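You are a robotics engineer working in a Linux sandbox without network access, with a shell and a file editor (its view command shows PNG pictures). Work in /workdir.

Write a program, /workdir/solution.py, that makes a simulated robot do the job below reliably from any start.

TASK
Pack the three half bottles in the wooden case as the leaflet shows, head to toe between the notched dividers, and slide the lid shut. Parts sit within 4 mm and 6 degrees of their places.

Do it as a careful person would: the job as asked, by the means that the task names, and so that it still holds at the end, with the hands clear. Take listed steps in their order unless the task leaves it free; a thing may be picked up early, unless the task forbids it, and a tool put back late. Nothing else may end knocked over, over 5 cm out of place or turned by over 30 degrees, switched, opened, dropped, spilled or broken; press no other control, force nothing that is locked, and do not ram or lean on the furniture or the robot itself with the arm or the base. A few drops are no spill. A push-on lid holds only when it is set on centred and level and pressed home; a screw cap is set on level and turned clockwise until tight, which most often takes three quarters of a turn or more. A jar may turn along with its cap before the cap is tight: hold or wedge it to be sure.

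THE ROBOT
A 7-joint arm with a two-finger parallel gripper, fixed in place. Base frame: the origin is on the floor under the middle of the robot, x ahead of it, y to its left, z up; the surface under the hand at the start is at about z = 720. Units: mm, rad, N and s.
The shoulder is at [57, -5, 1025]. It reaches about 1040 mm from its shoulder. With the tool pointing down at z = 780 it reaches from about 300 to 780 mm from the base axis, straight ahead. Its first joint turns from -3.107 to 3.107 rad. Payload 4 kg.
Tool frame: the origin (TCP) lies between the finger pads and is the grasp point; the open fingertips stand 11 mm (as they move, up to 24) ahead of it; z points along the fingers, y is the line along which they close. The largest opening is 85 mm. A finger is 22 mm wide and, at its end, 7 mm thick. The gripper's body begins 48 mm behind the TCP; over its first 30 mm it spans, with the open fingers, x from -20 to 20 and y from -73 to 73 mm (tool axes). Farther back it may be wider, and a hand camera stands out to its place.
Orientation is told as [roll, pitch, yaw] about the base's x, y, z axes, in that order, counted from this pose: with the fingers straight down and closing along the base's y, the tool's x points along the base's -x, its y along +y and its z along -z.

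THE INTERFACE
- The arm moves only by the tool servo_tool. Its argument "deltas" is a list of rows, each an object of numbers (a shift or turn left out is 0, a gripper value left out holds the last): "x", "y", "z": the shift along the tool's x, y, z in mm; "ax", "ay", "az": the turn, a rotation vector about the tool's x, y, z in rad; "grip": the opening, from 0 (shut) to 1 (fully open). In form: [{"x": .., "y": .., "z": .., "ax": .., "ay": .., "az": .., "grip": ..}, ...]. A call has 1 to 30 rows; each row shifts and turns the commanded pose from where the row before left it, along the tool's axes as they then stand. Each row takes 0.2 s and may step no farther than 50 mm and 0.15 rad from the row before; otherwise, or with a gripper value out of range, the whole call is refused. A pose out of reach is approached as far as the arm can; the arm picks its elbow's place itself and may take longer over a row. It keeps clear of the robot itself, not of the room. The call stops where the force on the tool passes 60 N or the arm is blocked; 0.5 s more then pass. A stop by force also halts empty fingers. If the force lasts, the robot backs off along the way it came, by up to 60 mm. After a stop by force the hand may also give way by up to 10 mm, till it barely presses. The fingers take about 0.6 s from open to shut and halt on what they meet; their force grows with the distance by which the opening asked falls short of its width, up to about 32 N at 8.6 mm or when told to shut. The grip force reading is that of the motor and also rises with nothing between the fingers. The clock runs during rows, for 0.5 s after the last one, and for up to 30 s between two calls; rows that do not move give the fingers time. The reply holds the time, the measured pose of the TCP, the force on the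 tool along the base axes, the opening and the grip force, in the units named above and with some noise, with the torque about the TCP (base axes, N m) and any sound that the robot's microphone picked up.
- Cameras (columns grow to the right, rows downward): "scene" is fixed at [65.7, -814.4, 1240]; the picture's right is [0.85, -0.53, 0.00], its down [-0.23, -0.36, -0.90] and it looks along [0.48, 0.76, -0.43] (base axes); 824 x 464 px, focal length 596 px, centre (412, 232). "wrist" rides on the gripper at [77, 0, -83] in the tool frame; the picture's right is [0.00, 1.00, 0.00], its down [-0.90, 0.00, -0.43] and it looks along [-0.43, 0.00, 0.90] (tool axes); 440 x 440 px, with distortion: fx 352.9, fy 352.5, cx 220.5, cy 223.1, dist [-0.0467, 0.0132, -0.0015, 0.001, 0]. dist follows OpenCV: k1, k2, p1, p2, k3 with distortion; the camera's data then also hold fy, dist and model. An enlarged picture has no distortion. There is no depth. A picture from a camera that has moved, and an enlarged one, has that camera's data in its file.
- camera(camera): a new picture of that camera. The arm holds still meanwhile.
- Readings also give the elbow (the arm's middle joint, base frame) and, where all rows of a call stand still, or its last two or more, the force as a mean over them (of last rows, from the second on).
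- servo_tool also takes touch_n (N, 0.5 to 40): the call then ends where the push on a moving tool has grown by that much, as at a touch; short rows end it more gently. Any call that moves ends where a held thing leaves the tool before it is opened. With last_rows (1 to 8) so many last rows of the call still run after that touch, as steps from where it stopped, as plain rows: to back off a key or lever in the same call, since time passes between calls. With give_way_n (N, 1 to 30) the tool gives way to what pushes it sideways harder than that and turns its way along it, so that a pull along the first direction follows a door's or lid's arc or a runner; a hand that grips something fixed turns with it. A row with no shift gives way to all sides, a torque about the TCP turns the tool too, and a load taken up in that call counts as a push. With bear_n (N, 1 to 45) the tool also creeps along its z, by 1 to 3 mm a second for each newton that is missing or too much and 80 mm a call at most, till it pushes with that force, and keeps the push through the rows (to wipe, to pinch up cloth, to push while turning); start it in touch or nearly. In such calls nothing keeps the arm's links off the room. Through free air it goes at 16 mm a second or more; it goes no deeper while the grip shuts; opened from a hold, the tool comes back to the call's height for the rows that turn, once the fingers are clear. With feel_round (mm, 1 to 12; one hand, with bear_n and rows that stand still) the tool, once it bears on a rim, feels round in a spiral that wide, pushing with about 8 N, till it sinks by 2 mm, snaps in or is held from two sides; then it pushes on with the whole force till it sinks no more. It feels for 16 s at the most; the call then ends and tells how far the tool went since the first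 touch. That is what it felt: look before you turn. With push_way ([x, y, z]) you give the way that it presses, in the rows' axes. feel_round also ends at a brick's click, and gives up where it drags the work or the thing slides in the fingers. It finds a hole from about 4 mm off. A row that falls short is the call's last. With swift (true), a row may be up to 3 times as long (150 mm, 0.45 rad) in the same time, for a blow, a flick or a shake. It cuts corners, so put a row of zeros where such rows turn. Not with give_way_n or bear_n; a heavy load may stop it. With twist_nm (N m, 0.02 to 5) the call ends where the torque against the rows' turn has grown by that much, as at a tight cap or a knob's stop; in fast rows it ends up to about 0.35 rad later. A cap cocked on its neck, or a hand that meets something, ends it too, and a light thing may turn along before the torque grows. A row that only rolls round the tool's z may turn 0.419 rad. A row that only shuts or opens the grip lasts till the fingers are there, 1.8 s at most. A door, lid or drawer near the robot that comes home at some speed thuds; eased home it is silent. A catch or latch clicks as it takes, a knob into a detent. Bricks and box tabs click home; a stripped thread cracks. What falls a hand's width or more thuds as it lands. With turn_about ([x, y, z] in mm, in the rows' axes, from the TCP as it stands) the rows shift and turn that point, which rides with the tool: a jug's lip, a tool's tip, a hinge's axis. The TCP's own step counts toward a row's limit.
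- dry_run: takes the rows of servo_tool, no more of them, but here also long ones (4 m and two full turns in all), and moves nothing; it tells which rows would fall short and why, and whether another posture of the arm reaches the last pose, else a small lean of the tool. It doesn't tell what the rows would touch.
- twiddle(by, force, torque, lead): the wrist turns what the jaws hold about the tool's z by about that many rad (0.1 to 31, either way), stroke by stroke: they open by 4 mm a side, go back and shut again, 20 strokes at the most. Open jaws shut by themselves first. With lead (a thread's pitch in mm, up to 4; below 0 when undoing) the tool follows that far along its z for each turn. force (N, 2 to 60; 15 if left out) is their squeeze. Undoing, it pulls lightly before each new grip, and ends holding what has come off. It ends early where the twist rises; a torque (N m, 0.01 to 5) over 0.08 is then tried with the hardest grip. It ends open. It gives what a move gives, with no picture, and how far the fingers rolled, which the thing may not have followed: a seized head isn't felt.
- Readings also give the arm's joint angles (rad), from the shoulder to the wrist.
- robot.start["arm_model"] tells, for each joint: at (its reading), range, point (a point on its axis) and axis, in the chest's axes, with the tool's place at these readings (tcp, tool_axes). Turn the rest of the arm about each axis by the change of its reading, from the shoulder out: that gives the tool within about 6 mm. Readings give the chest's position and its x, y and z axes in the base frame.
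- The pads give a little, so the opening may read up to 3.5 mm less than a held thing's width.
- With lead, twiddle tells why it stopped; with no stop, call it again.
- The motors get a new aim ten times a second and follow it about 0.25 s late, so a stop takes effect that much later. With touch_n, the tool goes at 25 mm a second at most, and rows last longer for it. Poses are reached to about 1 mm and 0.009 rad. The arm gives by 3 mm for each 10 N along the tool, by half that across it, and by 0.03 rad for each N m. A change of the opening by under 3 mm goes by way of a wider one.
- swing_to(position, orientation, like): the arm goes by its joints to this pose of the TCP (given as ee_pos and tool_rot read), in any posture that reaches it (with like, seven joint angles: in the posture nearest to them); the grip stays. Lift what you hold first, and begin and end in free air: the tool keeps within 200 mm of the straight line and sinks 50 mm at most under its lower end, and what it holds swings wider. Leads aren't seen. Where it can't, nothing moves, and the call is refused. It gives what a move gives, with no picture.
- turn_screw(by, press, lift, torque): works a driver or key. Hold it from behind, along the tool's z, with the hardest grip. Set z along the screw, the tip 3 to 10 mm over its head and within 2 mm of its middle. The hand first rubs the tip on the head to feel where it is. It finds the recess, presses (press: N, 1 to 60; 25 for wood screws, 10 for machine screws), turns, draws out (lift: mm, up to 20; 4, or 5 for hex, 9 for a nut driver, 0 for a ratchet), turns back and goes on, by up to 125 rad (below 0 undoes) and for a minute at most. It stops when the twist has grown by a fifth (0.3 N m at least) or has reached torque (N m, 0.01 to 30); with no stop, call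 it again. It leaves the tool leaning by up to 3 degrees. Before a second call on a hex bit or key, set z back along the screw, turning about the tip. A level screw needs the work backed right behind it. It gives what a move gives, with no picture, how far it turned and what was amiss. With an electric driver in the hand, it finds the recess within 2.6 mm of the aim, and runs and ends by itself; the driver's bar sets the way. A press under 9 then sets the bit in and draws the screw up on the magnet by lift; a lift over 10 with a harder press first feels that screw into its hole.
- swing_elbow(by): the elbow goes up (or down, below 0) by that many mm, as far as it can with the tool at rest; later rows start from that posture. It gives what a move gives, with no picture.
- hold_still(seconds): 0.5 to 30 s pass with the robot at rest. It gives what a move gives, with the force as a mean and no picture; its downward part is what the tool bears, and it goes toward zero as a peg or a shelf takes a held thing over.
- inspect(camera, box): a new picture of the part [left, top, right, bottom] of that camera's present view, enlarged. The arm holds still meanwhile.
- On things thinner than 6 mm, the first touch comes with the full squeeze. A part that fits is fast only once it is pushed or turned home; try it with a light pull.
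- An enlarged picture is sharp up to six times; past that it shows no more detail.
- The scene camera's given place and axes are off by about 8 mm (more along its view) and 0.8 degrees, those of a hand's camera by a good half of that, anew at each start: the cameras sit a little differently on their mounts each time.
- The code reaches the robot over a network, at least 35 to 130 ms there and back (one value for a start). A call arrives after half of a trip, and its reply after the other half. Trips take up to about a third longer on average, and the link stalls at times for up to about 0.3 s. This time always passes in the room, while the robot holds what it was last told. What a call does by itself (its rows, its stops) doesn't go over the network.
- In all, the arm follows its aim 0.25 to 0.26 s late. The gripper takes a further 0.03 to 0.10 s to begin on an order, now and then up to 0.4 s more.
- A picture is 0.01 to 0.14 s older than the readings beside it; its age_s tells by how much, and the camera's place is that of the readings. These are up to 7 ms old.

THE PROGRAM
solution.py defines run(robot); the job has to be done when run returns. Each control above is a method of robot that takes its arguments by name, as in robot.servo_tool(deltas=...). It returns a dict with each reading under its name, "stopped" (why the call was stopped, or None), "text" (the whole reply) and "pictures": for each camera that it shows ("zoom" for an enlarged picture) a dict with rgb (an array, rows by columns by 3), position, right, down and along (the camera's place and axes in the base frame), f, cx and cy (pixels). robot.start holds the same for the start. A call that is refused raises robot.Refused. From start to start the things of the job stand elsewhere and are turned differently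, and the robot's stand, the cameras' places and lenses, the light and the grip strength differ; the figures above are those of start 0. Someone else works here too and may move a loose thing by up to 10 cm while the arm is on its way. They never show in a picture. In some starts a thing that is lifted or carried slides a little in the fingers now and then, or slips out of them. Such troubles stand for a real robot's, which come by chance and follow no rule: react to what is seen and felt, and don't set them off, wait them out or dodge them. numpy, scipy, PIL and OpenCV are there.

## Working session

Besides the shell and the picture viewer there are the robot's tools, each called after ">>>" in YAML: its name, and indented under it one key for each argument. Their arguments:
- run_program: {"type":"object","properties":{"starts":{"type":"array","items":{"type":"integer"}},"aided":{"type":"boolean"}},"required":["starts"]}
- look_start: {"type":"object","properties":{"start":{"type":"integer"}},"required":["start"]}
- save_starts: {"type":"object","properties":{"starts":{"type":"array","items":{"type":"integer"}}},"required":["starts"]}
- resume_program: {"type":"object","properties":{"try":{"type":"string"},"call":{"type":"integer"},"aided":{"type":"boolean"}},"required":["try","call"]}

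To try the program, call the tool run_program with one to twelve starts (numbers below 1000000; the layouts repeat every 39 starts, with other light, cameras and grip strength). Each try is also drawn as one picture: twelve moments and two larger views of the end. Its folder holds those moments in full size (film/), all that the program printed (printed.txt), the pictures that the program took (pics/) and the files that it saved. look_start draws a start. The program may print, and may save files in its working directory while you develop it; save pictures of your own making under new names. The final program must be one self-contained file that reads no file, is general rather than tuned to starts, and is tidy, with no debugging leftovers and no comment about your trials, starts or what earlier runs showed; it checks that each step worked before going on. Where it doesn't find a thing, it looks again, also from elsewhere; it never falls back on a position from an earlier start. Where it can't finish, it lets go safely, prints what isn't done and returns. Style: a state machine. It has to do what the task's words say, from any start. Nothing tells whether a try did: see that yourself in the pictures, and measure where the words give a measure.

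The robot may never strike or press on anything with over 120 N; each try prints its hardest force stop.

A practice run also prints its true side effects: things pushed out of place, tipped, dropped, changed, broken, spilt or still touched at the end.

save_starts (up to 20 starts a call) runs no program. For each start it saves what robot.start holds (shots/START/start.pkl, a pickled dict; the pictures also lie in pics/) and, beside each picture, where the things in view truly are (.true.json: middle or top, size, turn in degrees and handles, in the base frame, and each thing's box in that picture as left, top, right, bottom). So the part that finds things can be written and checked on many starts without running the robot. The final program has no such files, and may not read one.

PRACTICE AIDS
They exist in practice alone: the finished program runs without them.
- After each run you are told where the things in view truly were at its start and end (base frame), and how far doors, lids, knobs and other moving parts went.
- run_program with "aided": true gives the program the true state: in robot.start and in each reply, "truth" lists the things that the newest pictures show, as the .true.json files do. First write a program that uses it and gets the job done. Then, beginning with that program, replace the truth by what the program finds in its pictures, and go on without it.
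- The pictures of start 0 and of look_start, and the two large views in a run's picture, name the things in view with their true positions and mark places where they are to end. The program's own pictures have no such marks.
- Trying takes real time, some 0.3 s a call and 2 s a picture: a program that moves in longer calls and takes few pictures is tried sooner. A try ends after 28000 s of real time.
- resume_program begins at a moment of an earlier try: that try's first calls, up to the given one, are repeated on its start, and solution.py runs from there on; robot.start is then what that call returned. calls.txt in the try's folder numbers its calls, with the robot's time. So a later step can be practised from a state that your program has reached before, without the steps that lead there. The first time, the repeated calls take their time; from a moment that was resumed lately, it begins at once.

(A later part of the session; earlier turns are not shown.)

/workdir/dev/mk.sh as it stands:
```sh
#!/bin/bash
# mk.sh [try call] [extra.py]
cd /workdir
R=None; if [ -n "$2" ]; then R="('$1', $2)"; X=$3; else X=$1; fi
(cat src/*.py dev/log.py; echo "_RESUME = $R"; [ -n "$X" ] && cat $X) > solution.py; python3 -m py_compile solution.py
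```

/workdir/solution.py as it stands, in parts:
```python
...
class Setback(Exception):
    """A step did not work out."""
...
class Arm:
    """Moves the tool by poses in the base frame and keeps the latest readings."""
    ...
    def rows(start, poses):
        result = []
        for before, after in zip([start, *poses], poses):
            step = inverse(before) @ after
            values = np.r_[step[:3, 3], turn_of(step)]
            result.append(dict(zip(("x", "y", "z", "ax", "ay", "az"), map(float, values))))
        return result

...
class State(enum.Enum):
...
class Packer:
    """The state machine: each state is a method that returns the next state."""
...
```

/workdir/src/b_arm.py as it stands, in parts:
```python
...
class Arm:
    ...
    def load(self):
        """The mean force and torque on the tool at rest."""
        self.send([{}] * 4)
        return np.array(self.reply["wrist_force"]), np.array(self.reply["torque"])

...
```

```bash
cd /workdir && cat > dev/drop.py <<'E'
# dev only: lets parts fall on purpose, to practise the recovery
import random as _rd
_carry0, _send0 = Packer.carry, Arm.send
_RNG = _rd.Random()
_DROP_P = 0.45
def _carry(self):
    self.arm.drop_in = None
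    if not getattr(self.part, 'tried', 0) and self.way.state is not State.ROLL_BOTTLE:
        self.part.tried = 1
        if _RNG.random() < _DROP_P:
            self.arm.drop_in = _RNG.randint(7, 17) if _RNG.random() < 0.5 else _RNG.randint(18, 42)
    return _carry0(self)
def _send(self, rows, **options):
    n = getattr(self, 'drop_in', None)
    if n is None or options or not self.held_width:
        self.drop_in = None
        return _send0(self, rows, **options)
    if len(rows) <= n:
        self.drop_in = n - len(rows)
        return _send0(self, rows)
    self.drop_in = None
    w, self.held_width = self.held_width, 0.0
    _send0(self, rows[:n] + [dict(rows[n], grip=(w + 14) / 85)] + rows[n + 1:n + 3] + [{}])
    raise Setback('(test drop)')
Packer.carry, Arm.send = _carry, _send
E
dev/mk.sh dev/drop.py && tail -3 solution.py
```

```text
    _send0(self, rows[:n] + [dict(rows[n], grip=(w + 14) / 85)] + rows[n + 1:n + 3] + [{}])
    raise Setback('(test drop)')
Packer.carry, Arm.send = _carry, _send
```

>>> run_program:
  starts: [0,1,2,3,4,5,6,7,10,12,26,27]
  aided: true

```text
start 0: the program ran to its end; ended at 705 s after 294 calls; force stops 1, the hardest at 86 N; side effects: none; picture: runs/020_start0/film.png
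truly, at the start (base frame, mm): wooden case middle [565.0, 5.0, 769.0], turned 178.0 degrees; wide notched divider middle [410.0, 300.0, 745.0], turned -90.0 degrees; wide notched divider middle [450.0, 300.0, 745.0], turned -90.0 degrees; narrow notched divider middle [410.0, -300.0, 745.0], turned -90.0 degrees; narrow notched divider middle [450.0, -300.0, 745.0], turned -90.0 degrees; red wine half bottle middle [684.0, 300.0, 763.0], turned 180.0 degrees; white wine half bottle middle [610.0, 300.0, 763.0], turned 0.0 degrees; rose wine half bottle middle [536.0, 300.0, 763.0], turned 180.0 degrees; sliding lid middle [617.0, -314.0, 757.0], turned -90.0 degrees; leaflet middle [890.0, 147.0, 853.0], turned -90.0 degrees
truly, at the end (base frame, mm): wooden case middle [520.0, 39.0, 769.0], turned -175.0 degrees; wide notched divider middle [588.0, -16.0, 821.0], turned -130.0 degrees; wide notched divider middle [450.0, 300.0, 745.0], turned -90.0 degrees; narrow notched divider middle [410.0, -300.0, 745.0], turned -90.0 degrees; narrow notched divider middle [450.0, -300.0, 745.0], turned -90.0 degrees; red wine half bottle middle [684.0, 300.0, 763.0], turned 180.0 degrees; white wine half bottle middle [610.0, 304.0, 763.0], turned 0.0 degrees; rose wine half bottle middle [536.0, 300.0, 763.0], turned 180.0 degrees; sliding lid middle [617.0, -314.0, 757.0], turned -90.0 degrees; leaflet middle [890.0, 147.0, 853.0], turned -90.0 degrees
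carry, lower dark divider: (test drop)
pick, lower dark divider: the fingers met something
pick, lower dark divider: the arm fell short: out of reach
pick, lower dark divider: the arm fell short: out of reach
pick, lower dark divider: the arm fell short: out of reach
pick, lower dark divider: the arm fell short: out of reach
pick, lower dark divider: the arm fell short: out of reach
pick, lower dark divider: the arm fell short: out of reach
pick, lower dark divider: the arm fell short: out of reach
pick, lower dark divider: the arm fell short: out of reach
pick, lower dark divider: the arm fell short: out of reach
Not packed: lower dark divider, lower pale divider, rose bottle, red bottle, white bottle, upper dark divider, upper pale divider, lid.

start 1: the program ran to its end; ended at 1047 s after 455 calls; force stops 0; side effects: none; picture: runs/020_start1/film.png
truly, at the start (base frame, mm): wooden case middle [589.0, 56.0, 769.0], turned -93.0 degrees; wide notched divider middle [410.0, 350.0, 745.0], turned -90.0 degrees; wide notched divider middle [450.0, 350.0, 745.0], turned -90.0 degrees; narrow notched divider middle [410.0, -250.0, 745.0], turned -90.0 degrees; narrow notched divider middle [450.0, -250.0, 745.0], turned -90.0 degrees; red wine half bottle middle [684.0, 350.0, 763.0], turned 180.0 degrees; white wine half bottle middle [610.0, 350.0, 763.0], turned 0.0 degrees; rose wine half bottle middle [536.0, 350.0, 763.0], turned 180.0 degrees; sliding lid middle [617.0, -264.0, 757.0], turned -90.0 degrees; leaflet middle [869.0, 136.0, 853.0], turned -94.0 degrees
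truly, at the end (base frame, mm): wooden case middle [591.0, 56.0, 769.0], turned -93.0 degrees; sliding lid middle [590.0, 51.0, 814.0], turned -93.0 degrees; leaflet middle [869.0, 136.0, 853.0], turned -94.0 degrees
carry, upper dark divider: (test drop)
carry, upper pale divider: (test drop)
The case is packed and shut.

start 2: the program ran to its end; ended at 1358 s after 569 calls; force stops 0; side effects: none; picture: runs/020_start2/film.png
truly, at the start (base frame, mm): wooden case middle [685.0, 51.0, 769.0], turned -95.0 degrees; wide notched divider middle [510.0, 350.0, 745.0], turned -90.0 degrees; wide notched divider middle [550.0, 350.0, 745.0], turned -90.0 degrees; narrow notched divider middle [510.0, -250.0, 745.0], turned -90.0 degrees; narrow notched divider middle [550.0, -250.0, 745.0], turned -90.0 degrees; red wine half bottle middle [784.0, 350.0, 763.0], turned 180.0 degrees; white wine half bottle middle [710.0, 350.0, 763.0], turned 0.0 degrees; rose wine half bottle middle [636.0, 350.0, 763.0], turned 180.0 degrees; sliding lid middle [717.0, -264.0, 757.0], turned -90.0 degrees
truly, at the end (base frame, mm): wooden case middle [686.0, 52.0, 769.0], turned -96.0 degrees; wide notched divider middle [695.0, 131.0, 745.0], turned 174.0 degrees; wide notched divider middle [550.0, 350.0, 745.0], turned -90.0 degrees; narrow notched divider middle [679.0, -28.0, 745.0], turned -6.0 degrees; narrow notched divider middle [547.0, -250.0, 745.0], turned -90.0 degrees; red wine half bottle middle [784.0, 350.0, 763.0], turned -180.0 degrees; white wine half bottle middle [710.0, 350.0, 763.0], turned 0.0 degrees; rose wine half bottle middle [761.0, 47.0, 763.0], turned -6.0 degrees; sliding lid middle [717.0, -264.0, 757.0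], turned -90.0 degrees; leaflet middle [983.0, 147.0, 853.0], turned -92.0 degrees
carry, lower dark divider: (test drop)
carry, lower pale divider: (test drop)
slot_divider, lower pale divider: the case's sides do not bear it
carry, rose bottle: (test drop)
seat_bottle, rose bottle: nothing bears it
plan, rose bottle: there is no room to grip it
plan, rose bottle: there is no room to grip it
plan, rose bottle: there is no room to grip it
plan, rose bottle: there is no room to grip it
plan, rose bottle: there is no room to grip it
plan, rose bottle: there is no room to grip it
plan, rose bottle: there is no room to grip it
plan, rose bottle: there is no room to grip it
plan, rose bottle: there is no room to grip it
Not packed: rose bottle, red bottle, white bottle, upper dark divider, upper pale divider, lid.

start 3: the program ran to its end; ended at 857 s after 380 calls; force stops 0; side effects: none; picture: runs/020_start3/film.png
truly, at the start (base frame, mm): wooden case middle [555.0, -2.0, 769.0], turned -96.0 degrees; wide notched divider middle [460.0, 300.0, 745.0], turned -90.0 degrees; wide notched divider middle [500.0, 300.0, 745.0], turned -90.0 degrees; narrow notched divider middle [460.0, -300.0, 745.0], turned -90.0 degrees; narrow notched divider middle [500.0, -300.0, 745.0], turned -90.0 degrees; red wine half bottle middle [734.0, 300.0, 763.0], turned 180.0 degrees; white wine half bottle middle [660.0, 300.0, 763.0], turned 0.0 degrees; rose wine half bottle middle [586.0, 300.0, 763.0], turned 180.0 degrees; sliding lid middle [667.0, -314.0, 757.0], turned -90.0 degrees
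truly, at the end (base frame, mm): wooden case middle [556.0, -2.0, 769.0], turned -95.0 degrees; sliding lid middle [556.0, -8.0, 814.0], turned -96.0 degrees
carry, upper dark divider: (test drop)
carry, lid: (test drop)
The case is packed and shut.

start 4: the program ran to its end; ended at 1959 s after 711 calls; force stops 0; side effects: none; picture: runs/020_start4/film.png
truly, at the start (base frame, mm): wooden case middle [612.0, 96.0, 769.0], turned -87.0 degrees; wide notched divider middle [460.0, 400.0, 745.0], turned -90.0 degrees; wide notched divider middle [500.0, 400.0, 745.0], turned -90.0 degrees; narrow notched divider middle [460.0, -200.0, 745.0], turned -90.0 degrees; narrow notched divider middle [500.0, -200.0, 745.0], turned -90.0 degrees; red wine half bottle middle [734.0, 400.0, 763.0], turned 180.0 degrees; white wine half bottle middle [660.0, 400.0, 763.0], turned 0.0 degrees; rose wine half bottle middle [586.0, 400.0, 763.0], turned 180.0 degrees; sliding lid middle [667.0, -214.0, 757.0], turned -90.0 degrees
truly, at the end (base frame, mm): wooden case middle [613.0, 98.0, 769.0], turned -87.0 degrees; wide notched divider middle [609.0, 179.0, 745.0], turned -177.0 degrees; wide notched divider middle [533.0, 172.0, 811.0], turned 45.0 degrees; narrow notched divider middle [500.0, -200.0, 745.0], turned -90.0 degrees; red wine half bottle middle [539.0, 95.0, 763.0], turned -177.0 degrees; white wine half bottle middle [613.0, 100.0, 763.0], turned 3.0 degrees; rose wine half bottle middle [687.0, 104.0, 763.0], turned -177.0 degrees; sliding lid middle [667.0, -214.0, 757.0], turned -90.0 degrees; leaflet middle [925.0, 185.0, 853.0], turned -91.0 degrees
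carry, lower dark divider: (test drop)
carry, rose bottle: (test drop)
carry, white bottle: (test drop)
carry, upper dark divider: (test drop)
plan, upper dark divider: there is no room to grip it
plan, upper dark divider: there is no room to grip it
plan, upper dark divider: there is no room to grip it
plan, upper dark divider: there is no room to grip it
plan, upper dark divider: there is no room to grip it
plan, upper dark divider: there is no room to grip it
plan, upper dark divider: there is no room to grip it
plan, upper dark divider: there is no room to grip it
plan, upper dark divider: there is no room to grip it
plan, upper dark divider: there is no room to grip it
Not packed: upper dark divider, upper pale divider, lid.

start 5: the program ran to its end; ended at 1680 s after 757 calls; force stops 0; side effects: none; picture: runs/020_start5/film.png
truly, at the start (base frame, mm): wooden case middle [613.0, 8.0, 769.0], turned -94.0 degrees; wide notched divider middle [510.0, 300.0, 745.0], turned -90.0 degrees; wide notched divider middle [550.0, 300.0, 745.0], turned -90.0 degrees; narrow notched divider middle [510.0, -300.0, 745.0], turned -90.0 degrees; narrow notched divider middle [550.0, -300.0, 745.0], turned -90.0 degrees; red wine half bottle middle [784.0, 300.0, 763.0], turned 180.0 degrees; white wine half bottle middle [710.0, 300.0, 763.0], turned 0.0 degrees; rose wine half bottle middle [636.0, 300.0, 763.0], turned 180.0 degrees; sliding lid middle [717.0, -314.0, 757.0], turned -90.0 degrees
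truly, at the end (base frame, mm): wooden case middle [614.0, 9.0, 769.0], turned -94.0 degrees; sliding lid middle [614.0, 4.0, 814.0], turned -94.0 degrees
carry, rose bottle: (test drop)
pick, rose bottle: the fingers met something
pick, rose bottle: the fingers met something
pick, rose bottle: the fingers met something
pick, rose bottle: the fingers met something
pick, rose bottle: the fingers met something
carry, white bottle: (test drop)
plan, white bottle: there is no room to grip it
plan, white bottle: there is no room to grip it
carry, red bottle: (test drop)
The case is packed and shut.

start 6: the program ran to its end; ended at 1191 s after 342 calls; force stops 0; side effects: case slim on the floor; picture: runs/020_start6/film.png
truly, at the start (base frame, mm): wooden case middle [559.0, 54.0, 769.0], turned -94.0 degrees; wide notched divider middle [460.0, 350.0, 745.0], turned -90.0 degrees; wide notched divider middle [500.0, 350.0, 745.0], turned -90.0 degrees; narrow notched divider middle [460.0, -250.0, 745.0], turned -90.0 degrees; narrow notched divider middle [500.0, -250.0, 745.0], turned -90.0 degrees; red wine half bottle middle [734.0, 350.0, 763.0], turned 180.0 degrees; white wine half bottle middle [660.0, 350.0, 763.0], turned 0.0 degrees; rose wine half bottle middle [586.0, 350.0, 763.0], turned 180.0 degrees; sliding lid middle [667.0, -264.0, 757.0], turned -90.0 degrees
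truly, at the end (base frame, mm): wooden case middle [559.0, 56.0, 769.0], turned -94.0 degrees; wide notched divider middle [565.0, 136.0, 745.0], turned 176.0 degrees; wide notched divider middle [500.0, 350.0, 745.0], turned -90.0 degrees; narrow notched divider middle [10.0, -341.0, 4.0], turned 114.0 degrees; narrow notched divider middle [500.0, -250.0, 745.0], turned -90.0 degrees; red wine half bottle middle [734.0, 350.0, 763.0], turned 180.0 degrees; white wine half bottle middle [660.0, 350.0, 763.0], turned 0.0 degrees; rose wine half bottle middle [586.0, 350.0, 763.0], turned 180.0 degrees; sliding lid middle [667.0, -264.0, 757.0], turned -90.0 degrees
carry, lower dark divider: (test drop)
carry, lower pale divider: (test drop)
search, lower pale divider: it is not to be seen
plan, lower pale divider: there is no room to grip it
plan, lower pale divider: there is no room to grip it
plan, lower pale divider: there is no room to grip it
plan, lower pale divider: there is no room to grip it
Not packed: lower pale divider, rose bottle, red bottle, white bottle, upper dark divider, upper pale divider, lid.

start 7: the program ran to its end; ended at 593 s after 253 calls; force stops 0; side effects: none; picture: runs/020_start7/film.png
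truly, at the start (base frame, mm): wooden case middle [551.0, 5.0, 769.0], turned -91.0 degrees; wide notched divider middle [410.0, 300.0, 745.0], turned -90.0 degrees; wide notched divider middle [450.0, 300.0, 745.0], turned -90.0 degrees; narrow notched divider middle [410.0, -300.0, 745.0], turned -90.0 degrees; narrow notched divider middle [450.0, -300.0, 745.0], turned -90.0 degrees; red wine half bottle middle [684.0, 300.0, 763.0], turned 180.0 degrees; white wine half bottle middle [610.0, 300.0, 763.0], turned 0.0 degrees; rose wine half bottle middle [536.0, 300.0, 763.0], turned 180.0 degrees; sliding lid middle [617.0, -314.0, 757.0], turned -90.0 degrees
truly, at the end (base frame, mm): wooden case middle [552.0, 8.0, 769.0], turned -91.0 degrees; wide notched divider middle [554.0, 88.0, 745.0], turned 179.0 degrees; wide notched divider middle [450.0, 300.0, 745.0], turned -90.0 degrees; narrow notched divider middle [474.0, 92.0, 821.0], turned -136.0 degrees; narrow notched divider middle [450.0, -300.0, 745.0], turned -90.0 degrees; red wine half bottle middle [684.0, 300.0, 763.0], turned 180.0 degrees; white wine half bottle middle [610.0, 300.0, 763.0], turned 0.0 degrees; rose wine half bottle middle [536.0, 300.0, 763.0], turned 180.0 degrees; sliding lid middle [617.0, -314.0, 757.0], turned -90.0 degrees
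carry, lower pale divider: (test drop)
pick, lower pale divider: the arm fell short: out of reach
pick, lower pale divider: the arm fell short: out of reach
pick, lower pale divider: the arm fell short: out of reach
pick, lower pale divider: the arm fell short: out of reach
pick, lower pale divider: the arm fell short: out of reach
pick, lower pale divider: the arm fell short: out of reach
pick, lower pale divider: the arm fell short: out of reach
pick, lower pale divider: the arm fell short: out of reach
pick, lower pale divider: the arm fell short: out of reach
pick, lower pale divider: the arm fell short: out of reach
Not packed: lower pale divider, rose bottle, red bottle, white bottle, upper dark divider, upper pale divider, lid.

start 10: the program ran to its end; ended at 841 s after 395 calls; force stops 0; side effects: none; picture: runs/020_start10/film.png
truly, at the start (base frame, mm): wooden case middle [622.0, 152.0, 769.0], turned -96.0 degrees; wide notched divider middle [460.0, 450.0, 745.0], turned -90.0 degrees; wide notched divider middle [500.0, 450.0, 745.0], turned -90.0 degrees; narrow notched divider middle [460.0, -150.0, 745.0], turned -90.0 degrees; narrow notched divider middle [500.0, -150.0, 745.0], turned -90.0 degrees; red wine half bottle middle [734.0, 450.0, 763.0], turned 180.0 degrees; white wine half bottle middle [660.0, 450.0, 763.0], turned 0.0 degrees; rose wine half bottle middle [586.0, 450.0, 763.0], turned 180.0 degrees; sliding lid middle [667.0, -164.0, 757.0], turned -90.0 degrees
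truly, at the end (base frame, mm): wooden case middle [622.0, 152.0, 769.0], turned -96.0 degrees; sliding lid middle [620.0, 147.0, 814.0], turned -96.0 degrees; leaflet middle [916.0, 201.0, 853.0], turned -87.0 degrees
The case is packed and shut.

start 12: the program ran to its end; ended at 1160 s after 490 calls; force stops 0; side effects: none; picture: runs/020_start12/film.png
truly, at the start (base frame, mm): wooden case middle [517.0, 62.0, 769.0], turned -90.0 degrees; wide notched divider middle [360.0, 350.0, 745.0], turned -90.0 degrees; wide notched divider middle [400.0, 350.0, 745.0], turned -90.0 degrees; narrow notched divider middle [360.0, -250.0, 745.0], turned -90.0 degrees; narrow notched divider middle [400.0, -250.0, 745.0], turned -90.0 degrees; red wine half bottle middle [634.0, 350.0, 763.0], turned 180.0 degrees; white wine half bottle middle [560.0, 350.0, 763.0], turned 0.0 degrees; rose wine half bottle middle [486.0, 350.0, 763.0], turned 180.0 degrees; sliding lid middle [567.0, -264.0, 757.0], turned -90.0 degrees
truly, at the end (base frame, mm): wooden case middle [517.0, 63.0, 769.0], turned -90.0 degrees; sliding lid middle [517.0, 57.0, 814.0], turned -90.0 degrees; leaflet middle [825.0, 53.0, 853.0], turned -90.0 degrees
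carry, lower dark divider: (test drop)
carry, white bottle: (test drop)
carry, red bottle: (test drop)
The case is packed and shut.

start 26: the program ran to its end; ended at 706 s after 207 calls; force stops 0; side effects: none; picture: runs/020_start26/film.png
truly, at the start (base frame, mm): wooden case middle [544.0, 108.0, 769.0], turned 87.0 degrees; wide notched divider middle [410.0, 400.0, 745.0], turned -90.0 degrees; wide notched divider middle [450.0, 400.0, 745.0], turned -90.0 degrees; narrow notched divider middle [410.0, -200.0, 745.0], turned -90.0 degrees; narrow notched divider middle [450.0, -200.0, 745.0], turned -90.0 degrees; red wine half bottle middle [684.0, 400.0, 763.0], turned 180.0 degrees; white wine half bottle middle [610.0, 400.0, 763.0], turned 0.0 degrees; rose wine half bottle middle [536.0, 400.0, 763.0], turned 180.0 degrees; sliding lid middle [617.0, -214.0, 757.0], turned -90.0 degrees
truly, at the end (base frame, mm): wooden case middle [544.0, 108.0, 769.0], turned 87.0 degrees; wide notched divider middle [450.0, 400.0, 745.0], turned -90.0 degrees; narrow notched divider middle [382.0, -204.0, 732.0], turned -90.0 degrees; narrow notched divider middle [450.0, -200.0, 745.0], turned -90.0 degrees; red wine half bottle middle [684.0, 400.0, 763.0], turned 180.0 degrees; white wine half bottle middle [610.0, 400.0, 763.0], turned 0.0 degrees; rose wine half bottle middle [536.0, 400.0, 763.0], turned 180.0 degrees; sliding lid middle [617.0, -214.0, 757.0], turned -90.0 degrees
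carry, lower pale divider: (test drop)
plan, lower pale divider: there is no room to grip it
plan, lower pale divider: there is no room to grip it
plan, lower pale divider: there is no room to grip it
plan, lower pale divider: there is no room to grip it
plan, lower pale divider: there is no room to grip it
plan, lower pale divider: there is no room to grip it
plan, lower pale divider: there is no room to grip it
plan, lower pale divider: there is no room to grip it
plan, lower pale divider: there is no room to grip it
plan, lower pale divider: there is no room to grip it
Not packed: lower pale divider, rose bottle, red bottle, white bottle, upper dark divider, upper pale divider, lid.

start 27: the program ran to its end; ended at 168 s after 114 calls; force stops 0; side effects: none; picture: runs/020_start27/film.png
truly, at the start (base frame, mm): wooden case middle [585.0, 152.0, 769.0], turned -81.0 degrees; wide notched divider middle [410.0, 450.0, 745.0], turned -90.0 degrees; wide notched divider middle [450.0, 450.0, 745.0], turned -90.0 degrees; narrow notched divider middle [410.0, -150.0, 745.0], turned -90.0 degrees; narrow notched divider middle [450.0, -147.0, 745.0], turned -90.0 degrees; red wine half bottle middle [684.0, 450.0, 763.0], turned 180.0 degrees; white wine half bottle middle [610.0, 450.0, 763.0], turned 0.0 degrees; rose wine half bottle middle [536.0, 450.0, 763.0], turned 180.0 degrees; sliding lid middle [617.0, -164.0, 757.0], turned -90.0 degrees
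truly, at the end (base frame, mm): wooden case middle [585.0, 152.0, 769.0], turned -81.0 degrees; wide notched divider middle [410.0, 450.0, 745.0], turned -90.0 degrees; wide notched divider middle [450.0, 450.0, 745.0], turned -90.0 degrees; narrow notched divider middle [410.0, -150.0, 745.0], turned -90.0 degrees; narrow notched divider middle [450.0, -147.0, 745.0], turned -90.0 degrees; red wine half bottle middle [684.0, 450.0, 763.0], turned 180.0 degrees; white wine half bottle middle [610.0, 450.0, 763.0], turned 0.0 degrees; rose wine half bottle middle [536.0, 450.0, 763.0], turned 180.0 degrees; sliding lid middle [617.0, -164.0, 757.0], turned -90.0 degrees; leaflet middle [882.0, 327.0, 853.0], turned -93.0 degrees
pick, lower dark divider: the arm fell short: out of reach
pick, lower dark divider: the arm fell short: out of reach
pick, lower dark divider: the arm fell short: out of reach
pick, lower dark divider: the arm fell short: out of reach
pick, lower dark divider: the arm fell short: out of reach
pick, lower dark divider: the arm fell short: out of reach
pick, lower dark divider: the arm fell short: out of reach
pick, lower dark divider: the arm fell short: out of reach
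pick, lower dark divider: the arm fell short: out of reach
pick, lower dark divider: the arm fell short: out of reach
pick, lower dark divider: the arm fell short: out of reach
Not packed: lower dark divider, lower pale divider, rose bottle, red bottle, white bottle, upper dark divider, upper pale divider, lid.
```

```bash
cd /workdir; for r in 27 7 0; do echo "--- $r"; grep -m1 -B7 "!! the arm fell short" runs/020_start$r/dbg.txt | grep -v "picture\|fit " | cut -c1-190;  grep -A12 -m1 "!! the arm fell short" runs/020_start$r/dbg.txt | grep send | head -3| cut -c1-190; done; echo; grep -B12 -A3 "passed\|60 N\|force on" runs/020_start0/dbg.txt | grep -v "picture\|fit " | cut -c1-210 | head -30
```

```text
--- 27
== PLAN lower dark divider call 20 t 69.9 real 225 cpu 37
== PICK lower dark divider call 20 t 69.9 real 227 cpu 37
    way SLOT_DIVIDER cost 3.30 [23.5 -0.  29.5] z [ 0.    0.25 -0.97] [ 0.24  0.04 -0.97] to [573.2 230.1 756.8] yaw 8.56 tilt [ 0. -0.]
      send 21 t 71.4 [ 541.3  307.  1013. ] [0.078, 0.164, -2.197] F [0.7, -0.2, -0.3] T [0.01, 0.0, 0.0] w 85.4 0.1 q [ 3.1 -1.   1.6  1.3  1.1  1.6 -0.3] 
!! the arm fell short: out of reach
      send 23 t 72.5 [ 541.4  307.  1012.8] [0.077, 0.164, -2.197] F [0.4, -0.3, -0.6] T [-0.01, -0.04, -0.01] w 85.4 0.1 q [ 3.1 -1.   1.6  1.3  1.1  1.6 -0.3] 
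      send 24 t 75.9 [ 528.6  206.4 1030.8] [0.002, 0.346, -3.14] F [0.2, -0.5, -0.1] T [0.03, 0.0, -0.01] w 85.4 0.1 q [ 2.8 -0.7  1.6  1.6  1.1  1.4 -1.3] 
      send 26 t 78.2 [ 529.    95.9 1031.3] [-0.002, 0.356, 3.142] F [0.5, -0.6, 0.5] T [0.01, 0.01, 0.02] w 85.4 0.2 q [ 2.4 -0.7  1.4  1.8  1.   1.3 -1.1] 
--- 7
== PLAN lower pale divider call 104 t 267.6 real 580 cpu 88
== PICK lower pale divider call 104 t 267.6 real 582 cpu 89
    way SET_ASIDE cost 1.07 [107.8  -0.   27.2] z [ 0.46 -0.89  0.  ] [ 0.3  -0.01 -0.96] to [555.3 138.8 836.6] yaw -1.04 tilt [-0. -0.]
      send 105 t 273.4 [394.7 102.8 988.1] [-0.709, -0.006, -0.545] F [-0.3, -0.8, -0.1] T [0.0, -0.01, 0.03] w 85.4 0.0 q [ 3.1 -0.9  1.9  1.5  0.7  2.1  1.4] 
      send 106 t 274.2 [395.9 104.7 985. ] [-0.707, -0.005, -0.546] F [0.1, 0.6, 0.2] T [0.0, 0.02, 0.05] w 85.4 0.1 q [ 3.1 -0.9  1.9  1.5  0.7  2.   1.4] 
!! the arm fell short: out of reach
      send 108 t 275.4 [395.9 104.6 985.2] [-0.707, -0.005, -0.546] F [0.7, -0.8, 1.5] T [0.0, 0.0, 0.02] w 85.4 0.1 q [ 3.1 -0.9  1.9  1.5  0.7  2.   1.4] 
      send 109 t 282.1 [ 498.2   63.1 1029.3] [-0.005, 0.349, 3.138] F [-0.2, -0.6, 0.6] T [-0.02, -0.02, -0.01] w 85.4 0.1 q [ 2.4 -0.2  2.2  1.9  0.3  0.8 -0.4] 
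      send 111 t 284.4 [ 497.9  -46.  1031.4] [-0.005, 0.349, 3.138] F [0.2, 0.5, 0.0] T [-0.01, 0.03, 0.0] w 85.4 0.1 q [ 2.1 -0.1  2.2  1.9  0.1  0.8  0.1] 
--- 0
== PLAN lower dark divider call 145 t 392.3 real 1190 cpu 302
== PICK lower dark divider call 145 t 392.3 real 1191 cpu 302
    way SET_ASIDE cost 1.18 [-22.3  -0.   27.2] z [ 0.92 -0.39 -0.04] [ 0.02 -0.29 -0.96] to [650.4  49.3 836.6] yaw 94.55 tilt [0. 0.]
      send 146 t 399.9 [542.9  29.8 967.1] [-0.95, -0.017, 0.239] F [-0.4, -0.1, -1.4] T [0.02, -0.01, 0.01] w 85.0 0.0 q [ 3.1 -1.   2.   1.6  1.4  2.1  2.1] 
      send 147 t 400.9 [542.3  29.3 963.4] [-0.993, -0.051, 0.316] F [-0.4, 0.3, 0.5] T [0.0, -0.01, 0.01] w 85.0 0.1 q [ 3.1 -1.   2.   1.7  1.5  2.1  2. ] 
!! the arm fell short: out of reach
      send 149 t 402.0 [542.2  29.3 963.3] [-0.993, -0.051, 0.316] F [-0.5, -0.2, 0.0] T [-0.02, 0.0, 0.02] w 85.0 0.1 q [ 3.1 -1.   2.   1.7  1.5  2.1  2. ] 
      send 150 t 403.0 [541.9  28.6 964.3] [-0.976, -0.047, 0.274] F [-0.4, -0.6, 0.8] T [-0.02, 0.02, 0.02] w 85.0 0.1 q [ 3.1 -1.   2.   1.7  1.5  2.1  2. ] 
      send 151 t 405.2 [544.7  28.3 982. ] [-0.623, -0.301, -0.092] F [0.1, 0.9, 0.0] T [0.0, 0.0, 0.03] w 85.0 0.1 q [ 2.9 -0.8  1.9  1.6  1.3  1.8  1.8] 

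      send 61 t 191.0 [398.5 302.4 753.1] [0.018, -0.003, -1.485] F [0.5, 0.2, 2.4] T [-0.07, 0.01, -0.01] w 38.1 32.0 q [ 0.3  0.9 -0.6  1.8  0.8  0.7  0.2] 
== CARRY lower dark divider call 62 t 191.0 real 877 cpu 236
      send 63 t 193.1 [399.1 302.3 777.3] [0.018, 0.0, -1.485] F [0.0, 0.5, 0.1] T [0.01, -0.04, 0.01] w 38.1 31.5 q [ 0.3  0.8 -0.7  1.8  0.8  0.8  0.3] 
      send 64 t 195.4 [398.2 302.  868.1] [0.016, -0.005, -1.483] F [-0.1, 0.6, -0.3] T [0.0, 0.01, -0.01] w 38.1 31.5 q [ 0.2  0.7 -0.8  1.7  0.6  1.   0.4] 
      send 65 t 200.1 [647.6 -38.4 865.6] [0.0, -0.002, -2.398] F [-0.7, -0.2, -0.5] T [0.0, 0.0, 0.0] w 38.1 32.1 q [-0.3  0.9 -0.6  1.2  0.5  1.2  0.5] 
== SET_ASIDE lower dark divider call 65 t 200.1 real 884 cpu 236
      settle 0 [-0.   0.3 -0. ] [ 0. -0.  1.]
      send 66 t 201.6 [647.2 -38.2 848.2] [0.0, -0.003, -2.398] F [-0.4, 0.4, 0.1] T [-0.02, -0.02, 0.0] w 38.1 31.1 q [-0.3  0.9 -0.5  1.2  0.5  1.1  0.5] 
      settle 0 [0.4 0.1 0.6] [ 1. -1.  1.]
      send 67 t 202.4 [647.4 -38.2 849.5] [0.0, -0.002, -2.398] F [0.4, 0.4, -1.6] T [0.04, 0.01, 0.02] w 38.1 31.5 q [-0.3  0.9 -0.5  1.2  0.5  1.1  0.5] 
      settle 1 [ 0.2  0.1 -0.7] [ 0. -0.  1.]
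      send 68 t 206.5 [646.9 -38.2 835.7] [0.005, -0.01, -2.4] F [0.0, 0.7, 1.2] T [-0.14, 0.17, -0.03] w 38.1 31.7 q [-0.3  0.9 -0.5  1.2  0.5  1.1  0.5] stopped in row 18: the force on the tool changed by as 
    at [ 0.7 -0.9  0.4] [ 0.3 -0.2  0.5]
      send 69 t 207.7 [647.1 -38.  835.7] [0.005, -0.01, -2.398] F [-0.2, -0.4, 0.4] T [-0.01, 0.0, 0.03] w 43.5 0.1 q [-0.3  0.9 -0.5  1.2  0.5  1.1  0.5] 
      send 70 t 209.5 [647.2 -37.5 861. ] [0.005, -0.009, -2.398] F [-0.6, 0.6, 0.4] T [-0.01, -0.02, 0.02] w 43.5 0.1 q [-0.3  0.9 -0.5  1.2  0.5  1.2  0.5] 
--
      send 84 t 243.0 [603.5 -14.6 825.2] [1.504, 0.003, -2.096] F [-2.1, 1.0, 7.3] T [0.68, 1.27, 0.16] w 24.5 0.0 q [ 0.6  1.3  0.1  2.2  2.1  1.5 -1.9] 
      settle 0 [ 0.3  1.9 -1.8] [-14. -32.  -3.]
      send 85 t 243.8 [604.  -13.8 825.9] [1.508, 0.007, -2.089] F [1.0, -1.5, 14.1] T [1.27, 2.3, 0.25] w 24.5 0.1 q [ 0.6  1.3  0.1  2.2  2.1  1.5 -1.9] 
      settle 1 [-0.2  1.1 -2.5] [-15. -26. -10.]
      send 86 t 244.6 [603.7 -14.2 825.7] [1.508, 0.002, -2.093] F [3.1, -5.5, 21.6] T [1.86, 3.39, 0.56] w 24.5 0.1 q [ 0.6  1.3  0.1  2.2  2.1  1.5 -1.9] 
      settle 2 [ 0.1  1.5 -2.3] [-11. -29.  -6.]
      send 87 t 245.4 [603.5 -14.2 826.8] [1.513, 0.009, -2.093] F [5.0, -7.3, 27.3] T [2.36, 4.29, 0.89] w 24.5 0.2 q [ 0.6  1.3  0.1  2.2  2.1  1.6 -1.9] 
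      settle 3 [ 0.3  1.5 -3.4] [-14. -21.  -6.]
      send 88 t 246.2 [603.6 -13.9 826.1] [1.51, 0.003, -2.093] F [7.8, -8.6, 33.7] T [2.9, 5.21, 0.61] w 24.5 0.1 q [ 0.6  1.3  0.1  2.2  2.1  1.5 -1.9] 
      settle 4 [ 0.2  1.2 -2.7] [-11. -26.  -6.]
      send 89 t 247.3 [603.1 -11.3 820. ] [1.377, 0.009, -2.08] F [-3.4, -2.5, -1.2] T [0.0, -0.2, 0.26] w 24.5 0.0 q [ 0.6  1.2  0.1  2.2  2.2  1.4 -1.9] stopped in row 1: the force on the tool passed its limi
      settle 5 [ 0.7 -1.4  3.4] [ -81. -139.  -20.]
      send 90 t 248.5 [605.  -10.6 837.1] [1.569, 0.017, -2.086] F [-0.6, -0.3, 0.1] T [0.0, -0.01, 0.04] w 24.5 0.0 q [ 0.6  1.3  0.2  2.2  2.1  1.6 -1.9] stopped in row 4: the arm was blocked (hand on somethi
      send 91 t 251.2 [617.9 -15.3 840.6] [1.587, 0.033, -2.081] F [-0.1, -0.1, -0.5] T [0.02, 0.0, 0.0] w 24.5 0.0 q [ 0.6  1.3  0.2  2.1  2.1  1.6 -1.9] stopped in row 11: the arm was blocked (hand on somethi
```

```bash
cd /workdir && for r in runs/020_start*; do echo "--- $r"; grep "way \|!!" $r/dbg.txt | awk '/!!/{f=3} f>0{print; f--}' | uniq | grep -v "fell short" | cut -c1-140 | awk '!s[substr($0,1,60)]++' | head -14; done; for r in runs/019_start{41,42,44} runs/020_start{10,27}; do grep "send" $r/dbg.txt | sed 's/.*send \([0-9]*\) .* q \[\([^]]*\)\].*/\1 \2/' | awk '{b=($3<0); if(b!=p) printf "%s:%s,%s ", $1,$2,$3; p=b} END{print ""}'; done
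```

```text
--- runs/020_start0
!! (test drop)
    way SET_ASIDE cost -0.10 [-29.5  14.5   0. ] z [ 0.02  0.   -1.  ] [-0. -0. -1.] to [625.7 -58.2 821.6] yaw -137.33 tilt [-0.  57.3]
    way SET_ASIDE cost 1.05 [-22.3   0.   27.2] z [ 0.86 -0.5  -0.03] [-0.01 -0.3  -0.96] to [695.1   0.  836.6] yaw 87.67 tilt [0. 0.]
!! the fingers met something
    way SET_ASIDE cost 0.04 [-29.5  14.5   0. ] z [-0.02  0.02 -1.  ] [-0. -0. -1.] to [588.4 -16.8 821.6] yaw -130.45 tilt [-0.  57.3]
    way SET_ASIDE cost 1.18 [-22.3  -0.   27.2] z [ 0.92 -0.39 -0.04] [ 0.02 -0.29 -0.96] to [650.4  49.3 836.6] yaw 94.55 tilt [0. 0.]
    way SET_ASIDE cost 1.14 [-22.3  -0.   27.2] z [ 0.92 -0.39 -0.04] [ 0.02 -0.29 -0.96] to [650.   49.2 836.6] yaw 94.57 tilt [0. 0.]
    way SET_ASIDE cost 1.22 [-22.3  -0.   27.2] z [ 0.92 -0.39 -0.04] [ 0.02 -0.29 -0.96] to [650.3  49.4 836.6] yaw 94.55 tilt [0. 0.]
    way SET_ASIDE cost 1.21 [-22.3  -0.   27.2] z [ 0.92 -0.39 -0.05] [ 0.02 -0.29 -0.96] to [650.   49.3 836.6] yaw 94.56 tilt [-0.  0.]
    way SET_ASIDE cost 1.12 [-22.3  -0.   27.2] z [ 0.92 -0.39 -0.02] [ 0.02 -0.29 -0.96] to [650.2  49.2 836.6] yaw 94.56 tilt [-0.  0.]
    way SET_ASIDE cost 1.16 [-22.3  -0.   27.2] z [ 0.92 -0.39 -0.03] [ 0.02 -0.29 -0.96] to [650.2  49.4 836.6] yaw 94.55 tilt [0. 0.]
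    way SET_ASIDE cost 1.13 [-22.3  -0.   27.2] z [ 0.92 -0.39 -0.03] [ 0.02 -0.29 -0.96] to [650.3  49.3 836.6] yaw 94.57 tilt [0. 0.]
--- runs/020_start1
!! (test drop)
    way SET_ASIDE cost 0.60 [29.5 14.5  0. ] z [-0.12  0.01 -0.99] [ 0.  0. -1.] to [532.8 123.  821.2] yaw -137.78 tilt [ 0.  57.3]
    way SET_ASIDE cost 0.77 [115.   -0.   28.2] z [ 0.67 -0.74 -0.02] [-0.  0. -1.] to [597.  186.9 836.2] yaw 177.22 tilt [-0.  0.]
    way SET_ASIDE cost 0.30 [-44.5   0.   28.2] z [ 0.2   0.01 -0.98] [-0.  0. -1.] to [596.9 187.  836.2] yaw 177.23 tilt [-0.  0.]
    way SLOT_DIVIDER cost 0.53 [-36.    0.   29.5] z [ 0.25  0.   -0.97] [ 0.25 -0.01 -0.97] to [586.7 -22.8 782.8] yaw 177.23 tilt [ 0. -0.
--- runs/020_start10
--- runs/020_start12
!! (test drop)
    way SET_ASIDE cost 2.08 [-74.   16.2 -14.2] z [ 0.02  0.   -1.  ] [-0. -0. -1.] to [456.4 124.9 821.5] yaw -135.09 tilt [-0.  57.3]
    way SET_ASIDE cost 1.08 [115.   -0.   28.2] z [ 0.7  -0.71 -0.07] [-0.  0. -1.] to [517.5 191.8 836.5] yaw 179.91 tilt [-0.  0.]
    way SET_ASIDE cost 2.32 [-19.2   3.3   7.8] z [ 0.39 -0.1  -0.92] [-0.56  0.1  -0.82] to [486.4 349.4 763. ] yaw -90.08 tilt [  0.  -11.
    way ROLL_BOTTLE cost 0.00 [-20.    0.    8.5] z [ 0. -0. -1.] [ 0.39  0.   -0.92] to [634.6 349.  763. ] yaw -89.99 tilt [-0.  22.3]
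    way SEAT_BOTTLE cost 0.03 [-20.   -1.2   8.4] z [ 0.14  0.   -0.99] [-0.37  0.   -0.93] to [443.5  62.4 763.6] yaw -90.09 tilt [ -0.  -2
    way SEAT_BOTTLE cost 1.69 [-54.   -3.6   7.7] z [ 0.43  0.   -0.9 ] [ 0.  0. -1.] to [517.3  62.2 763.6] yaw 89.91 tilt [  0.  -24.4]
--- runs/020_start2
!! (test drop)
    way SLOT_DIVIDER cost 3.27 [23.5 -0.  29.5] z [ 0.    0.25 -0.97] [ 0.25 -0.02 -0.97] to [693.  130.3 757.3] yaw -5.51 tilt [-0. -0.]
    way SLOT_DIVIDER cost 0.82 [38.5 -0.  29.5] z [ 0.    0.25 -0.97] [ 0.25 -0.02 -0.97] to [678.1 -26.9 745.3] yaw -5.44 tilt [-0. -0.]
    way SET_ASIDE cost 1.76 [-37.8  22.3   0. ] z [-0.34 -0.11 -0.94] [ 0.23  0.19 -0.96] to [614.6 140.7 821.7] yaw -140.44 tilt [-0.  57.3
    way SET_ASIDE cost 0.77 [115.   -0.   28.2] z [ 0.63 -0.77  0.01] [-0.  0. -1.] to [697.9 182.  836.7] yaw 174.56 tilt [ 0. -0.]
!! the case's sides do not bear it
    way SLOT_DIVIDER cost 0.82 [-38.5   0.   29.5] z [ 0.24 -0.03 -0.97] [ 0.25 -0.02 -0.97] to [678.4 -27.1 745.3] yaw 174.59 tilt [0. 0.]
    way SEAT_BOTTLE cost 0.25 [-20.   -3.1   7.9] z [ 0.37  0.   -0.93] [ 0.37 -0.04 -0.93] to [759.5  44.9 763.8] yaw -95.48 tilt [0. 0.]
    way SET_ASIDE cost 8.74 [-20.   -7.1   4.6] z [ 0.81 -0.28 -0.51] [ 0.39  0.   -0.92] to [636.4 349.2 763. ] yaw -89.97 tilt [ -0.  -32.
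    way ROLL_BOTTLE cost 7.00 [-20.   -4.1   7.5] z [ 0.48 -0.   -0.88] [ 0.39 -0.   -0.92] to [636.9 348.4 763. ] yaw -90.00 tilt [ 0.  -5.
!! nothing bears it
!! there is no room to grip it
--- runs/020_start26
!! (test drop)
!! there is no room to grip it
--- runs/020_start27
    way SLOT_DIVIDER cost 3.29 [23.5 -0.  29.5] z [-0.    0.25 -0.97] [ 0.24  0.04 -0.97] to [573.3 230.3 756.8] yaw 8.54 tilt [-0. -0.]
    way SLOT_DIVIDER cost 3.30 [23.5 -0.  29.5] z [ 0.    0.25 -0.97] [ 0.24  0.04 -0.97] to [573.2 230.  756.8] yaw 8.57 tilt [-0. -0.]
    way SLOT_DIVIDER cost 3.30 [23.5 -0.  29.5] z [-0.    0.25 -0.97] [ 0.24  0.04 -0.97] to [573.2 230.1 756.8] yaw 8.57 tilt [-0. -0.]
--- runs/020_start3
!! (test drop)
    way SLOT_DIVIDER cost 0.57 [36.  -0.  29.5] z [-0.    0.25 -0.97] [ 0.25 -0.02 -0.97] to [563.   77.8 782.8] yaw -5.44 tilt [-0. -0.]
    way SLOT_DIVIDER cost 0.66 [-36.    0.   29.5] z [-0.   -0.25 -0.97] [ 0.25 -0.02 -0.97] to [547.9 -81.5 782.8] yaw 174.55 tilt [-0.  0.
    way SLIDE_LID cost 0.90 [122.5  -7.1  33.8] z [ 0.3  -0.   -0.96] [ 0.29 -0.03 -0.96] to [554.9  -7.1 803.2] yaw -95.44 tilt [-0. -0.]
--- runs/020_start4
!! (test drop)
    way SLOT_DIVIDER cost 3.27 [23.5 -0.  29.5] z [-0.1   0.03 -0.99] [ 0.25  0.01 -0.97] to [608.6 176.3 756.9] yaw 3.32 tilt [-0. -0.]
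    way SLOT_DIVIDER cost 0.86 [38.5 -0.  29.5] z [-0.    0.25 -0.97] [ 0.25  0.01 -0.97] to [618.   18.8 744.9] yaw 3.29 tilt [-0. -0.]
    way ROLL_BOTTLE cost 2.18 [-20.   -3.3   7.8] z [ 0.39  0.   -0.92] [ 0.48  0.   -0.88] to [587.2 398.9 763. ] yaw -89.64 tilt [0.  5.7]
    way SET_ASIDE cost 5.07 [7.5 3.2 7.5] z [ 0.37 -0.3  -0.88] [-0.37  0.3  -0.88] to [586.9 399.7 763. ] yaw -90.04 tilt [-0. -0.]
    way ROLL_BOTTLE cost 2.21 [-20.   -3.3   7.8] z [ 0.39 -0.   -0.92] [ 0.64 -0.   -0.76] to [735.1 400.1 763. ] yaw -90.14 tilt [-0.  16.
    way SET_ASIDE cost 0.61 [-29.5  20.    0. ] z [-0.02 -0.   -1.  ] [-0. -0. -1.] to [529.8 175.  821.3] yaw -131.69 tilt [ 0.  57.3]
!! there is no room to grip it
--- runs/020_start5
!! (test drop)
    way ROLL_BOTTLE cost 2.41 [-20.   -3.3   7.8] z [ 0.39  0.   -0.92] [ 0.48  0.   -0.88] to [636.5 300.7 763. ] yaw -89.85 tilt [-0.   5.
    way ROLL_BOTTLE cost 1.73 [-20.8  -3.3   7.8] z [ 0.39 -0.1  -0.92] [ 0.48 -0.1  -0.87] to [636.  301.6 763. ] yaw -89.86 tilt [-0.   5.
!! the fingers met something
    way ROLL_BOTTLE cost 0.99 [-22.5  -3.9   7.1] z [ 0.44 -0.32 -0.84] [ 0.6  -0.33 -0.73] to [689.3   7.  763. ] yaw -93.70 tilt [-0.  11.
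    way ROLL_BOTTLE cost 1.00 [-22.5  -3.2   7.5] z [ 0.35 -0.32 -0.88] [ 0.56 -0.33 -0.75] to [689.1   7.  763. ] yaw -93.79 tilt [ 0.  14.
    way SEAT_BOTTLE cost 1.38 [-20.   -2.7   8.1] z [ 0.31 -0.02 -0.95] [ 0.42 -0.03 -0.9 ] to [687.9   5.3 763.8] yaw -93.89 tilt [-0.   6.
!! there is no room to grip it
    way SET_ASIDE cost 4.13 [-52.3   1.7   8.2] z [ 0.19 -0.2  -0.96] [-0.19  0.2  -0.96] to [636.1 300.1 763. ] yaw -89.98 tilt [-0. -0.]
    way ROLL_BOTTLE cost 2.34 [-20.   -3.3   7.8] z [ 0.39 -0.   -0.92] [ 0.64 -0.   -0.76] to [784.4 300.5 763. ] yaw -90.12 tilt [-0.  16.
    way ROLL_BOTTLE cost 2.35 [-20.   -3.3   7.8] z [ 0.39 -0.   -0.92] [ 0.64 -0.   -0.76] to [784.8 297.  763. ] yaw -90.20 tilt [ 0.  16.
    way ROLL_BOTTLE cost 1.77 [-20.   -3.3   7.8] z [ 0.39  0.   -0.92] [ 0.64  0.   -0.76] to [783.9 296.  763. ] yaw -89.63 tilt [ 0.  16.
--- runs/020_start6
!! (test drop)
    way SLOT_DIVIDER cost 3.44 [-23.5   0.   29.5] z [-0.13  0.02 -0.99] [ 0.25 -0.02 -0.97] to [564.8 133.3 756.5] yaw 176.39 tilt [-0. -0.
    way SLOT_DIVIDER cost 1.17 [-38.5   0.   29.5] z [-0.   -0.25 -0.97] [ 0.25 -0.02 -0.97] to [555.  -25.  744.5] yaw 176.43 tilt [-0.  0.
!! it is not to be seen
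!! there is no room to grip it
--- runs/020_start7
!! (test drop)
    way SET_ASIDE cost 2.72 [  7.2  23.9 -14.2] z [ 0.27  0.3  -0.92] [ 0.21  0.21 -0.96] to [475.5  91.2 821.6] yaw -136.04 tilt [ 0.  57.3
    way SET_ASIDE cost 1.07 [107.8  -0.   27.2] z [ 0.46 -0.89  0.  ] [ 0.3  -0.01 -0.96] to [555.3 138.8 836.6] yaw -1.04 tilt [-0. -0.]
    way SET_ASIDE cost 1.07 [107.8  -0.   27.2] z [ 0.45 -0.89  0.02] [ 0.3  -0.01 -0.96] to [555.1 138.7 836.6] yaw -1.04 tilt [ 0. -0.]

11:0.7,-0.1 13:0.6,0.2 


1:1.9,-0.5 
```

```bash
cd /workdir && python3 - <<'E'
import pickle,numpy as np,glob
np.set_printoptions(suppress=True,precision=2,linewidth=150)
for st in range(0,39,3):
    d=pickle.load(open(f'shots/{st}/start.pkl','rb'));print(st,d['ee_pos'],d['tool_rot'],np.array(d['joint angles']))
print(np.array(d['arm_model']['range']).T);print(np.array(d['arm_model']['point']));print(np.array(d['arm_model']['axis']),d['arm_model']['at'])
E
for r in 020_start27 020_start7 019_start65 020_start0; do echo $r; grep "send" runs/$r/dbg.txt | sed 's/.*send \([0-9]*\) t [0-9.]* \(\[[^]]*\]\) \(\[[^]]*\]\).* q \[\([^]]*\)\].*/\1 \2 \3 \4/' | awk '{n=NF; b=($(n-5)<0); if(b!=p) {print prev; print $0; c++} p=b; prev=$0; if(c>1) exit}'; done
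```

```text
0 [509.0, 48.7, 1032.6] [0.0, 0.0, 0.0] [-0.56  0.6  -1.16  1.44  0.55  1.46  2.54]
3 [311.3, -291.9, 1071.3] [0.0, 0.0, 0.0] [-0.84  0.18  0.02  1.57 -0.    1.39 -2.27]
6 [331.0, 325.4, 1041.3] [0.0, 0.0, 0.0] [ 0.9   0.28  0.03  1.54 -0.01  1.32  2.28]
9 [325.4, -340.8, 1001.3] [0.0, 0.0, 0.0] [-0.9   0.33  0.02  1.6  -0.01  1.21 -2.22]
12 [401.4, 151.3, 1027.9] [0.002, 0.0, 0.0] [-0.27  0.28 -0.87  1.7   0.23  1.26  2.48]
15 [461.8, -201.7, 1032.1] [0.0, 0.0, 0.0] [-0.01  0.39  0.67  1.49 -0.24  1.35 -2.44]
18 [518.6, -162.1, 1007.4] [0.0, 0.0, 0.0] [ 0.09  0.5   0.7   1.41 -0.33  1.34 -2.52]
21 [443.5, -121.2, 1054.3] [0.0, 0.0, 0.0] [ 0.06  0.24  0.48  1.58 -0.11  1.35 -2.71]
24 [490.7, -233.8, 987.6] [0.0, 0.0, 0.0] [-0.16  0.5   0.55  1.44 -0.27  1.27 -2.41]
27 [457.8, -43.8, 1057.4] [0.0, -0.002, -0.002] [ 2.11 -0.79  1.38  1.59  0.78  1.69  2.45]
30 [440.0, -144.6, 1090.3] [0.0, 0.0, 0.0] [-0.01  0.23  0.47  1.47 -0.1   1.46 -2.66]
33 [271.3, 371.1, 1049.9] [0.0, 0.0, 0.0] [ 1.04  0.29 -0.02  1.5   0.01  1.35  2.09]
36 [474.7, 174.4, 1033.1] [0.0, 0.0, 0.0] [-0.08  0.45 -0.74  1.45  0.3   1.36  2.47]
[[-3.05 -2.2  -3.05  0.03 -3.05 -2.04 -3.05]
 [ 3.05  2.2   3.05  2.53  3.05  2.04  3.05]]
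[[  60.     0.  -128.4]
 [  59.6   -5.4    0. ]
 [ 149.7  -19.1  189.7]
 [ 237.   -21.4  381.2]
 [ 393.6  109.9  340. ]
 [ 474.8  174.3  318.1]
 [ 474.8  174.4  150.7]]
[[ 0.    0.    1.  ]
 [ 0.08  1.    0.  ]
 [-0.43  0.04 -0.9 ]
 [-0.54  0.79  0.29]
 [-0.77 -0.61  0.21]
 [-0.62  0.79  0.  ]
 [-0.   -0.    1.  ]] [-0.08116, 0.44733, -0.73618, 1.44688, 0.30142, 1.3624, 2.47331]
020_start27

1 [ 550.1 -269.4 1138.9] [0.002, 0.349, -3.135]  1.9 -0.5  2.1  1.2  0.3  1.3  0.3
020_start7
9 [ 506.7   73.  1090.4] [0.005, 0.302, 3.14]  0.2  0.1  0.   1.6  0.1  1.1 -0.2
11 [445.2   2.7 996.6] [-0.002, 0.6, -3.141]  0.1 -0.1  0.1  2.3  0.1  0.3 -0.1
11 [445.2   2.7 996.6] [-0.002, 0.6, -3.141]  0.1 -0.1  0.1  2.3  0.1  0.3 -0.1
13 [ 506.3  -66.7 1091.4] [0.0, 0.307, 3.14]  0.1  0.1  0.3  1.6 -0.1  1.1  0.3
019_start65
9 [ 506.1  172.2 1097.8] [0.003, 0.3, 3.14]  0.9  0.2  0.6  1.5 -0.   1.2 -0.4
11 [434.7 105.7 995.6] [0.009, 0.653, -3.138]  1.  -0.1  0.4  2.3  0.9  0.4 -1.3
11 [434.7 105.7 995.6] [0.009, 0.653, -3.138]  1.  -0.1  0.4  2.3  0.9  0.4 -1.3
13 [ 505.7   34.4 1097.5] [0.003, 0.297, -3.138]  0.9  0.1  0.9  1.6 -0.1  1.1  0. 
020_start0
111 [ 558.6  -56.  1069.6] [-0.15, 0.001, 1.574]  0.1  0.4  0.4  1.4 -0.2  1.3 -1.3
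113 [ 459.5  -24.4 1034.3] [0.009, 0.701, -3.137]  0.4 -0.2  0.4  2.3  0.1  0.3 -0. 
113 [ 459.5  -24.4 1034.3] [0.009, 0.701, -3.137]  0.4 -0.2  0.4  2.3  0.1  0.3 -0. 
115 [ 577.4  -25.2 1074.8] [-0.005, 0.2, -3.14]  0.4  0.4  0.6  1.4 -0.3  1.3  0.3
```

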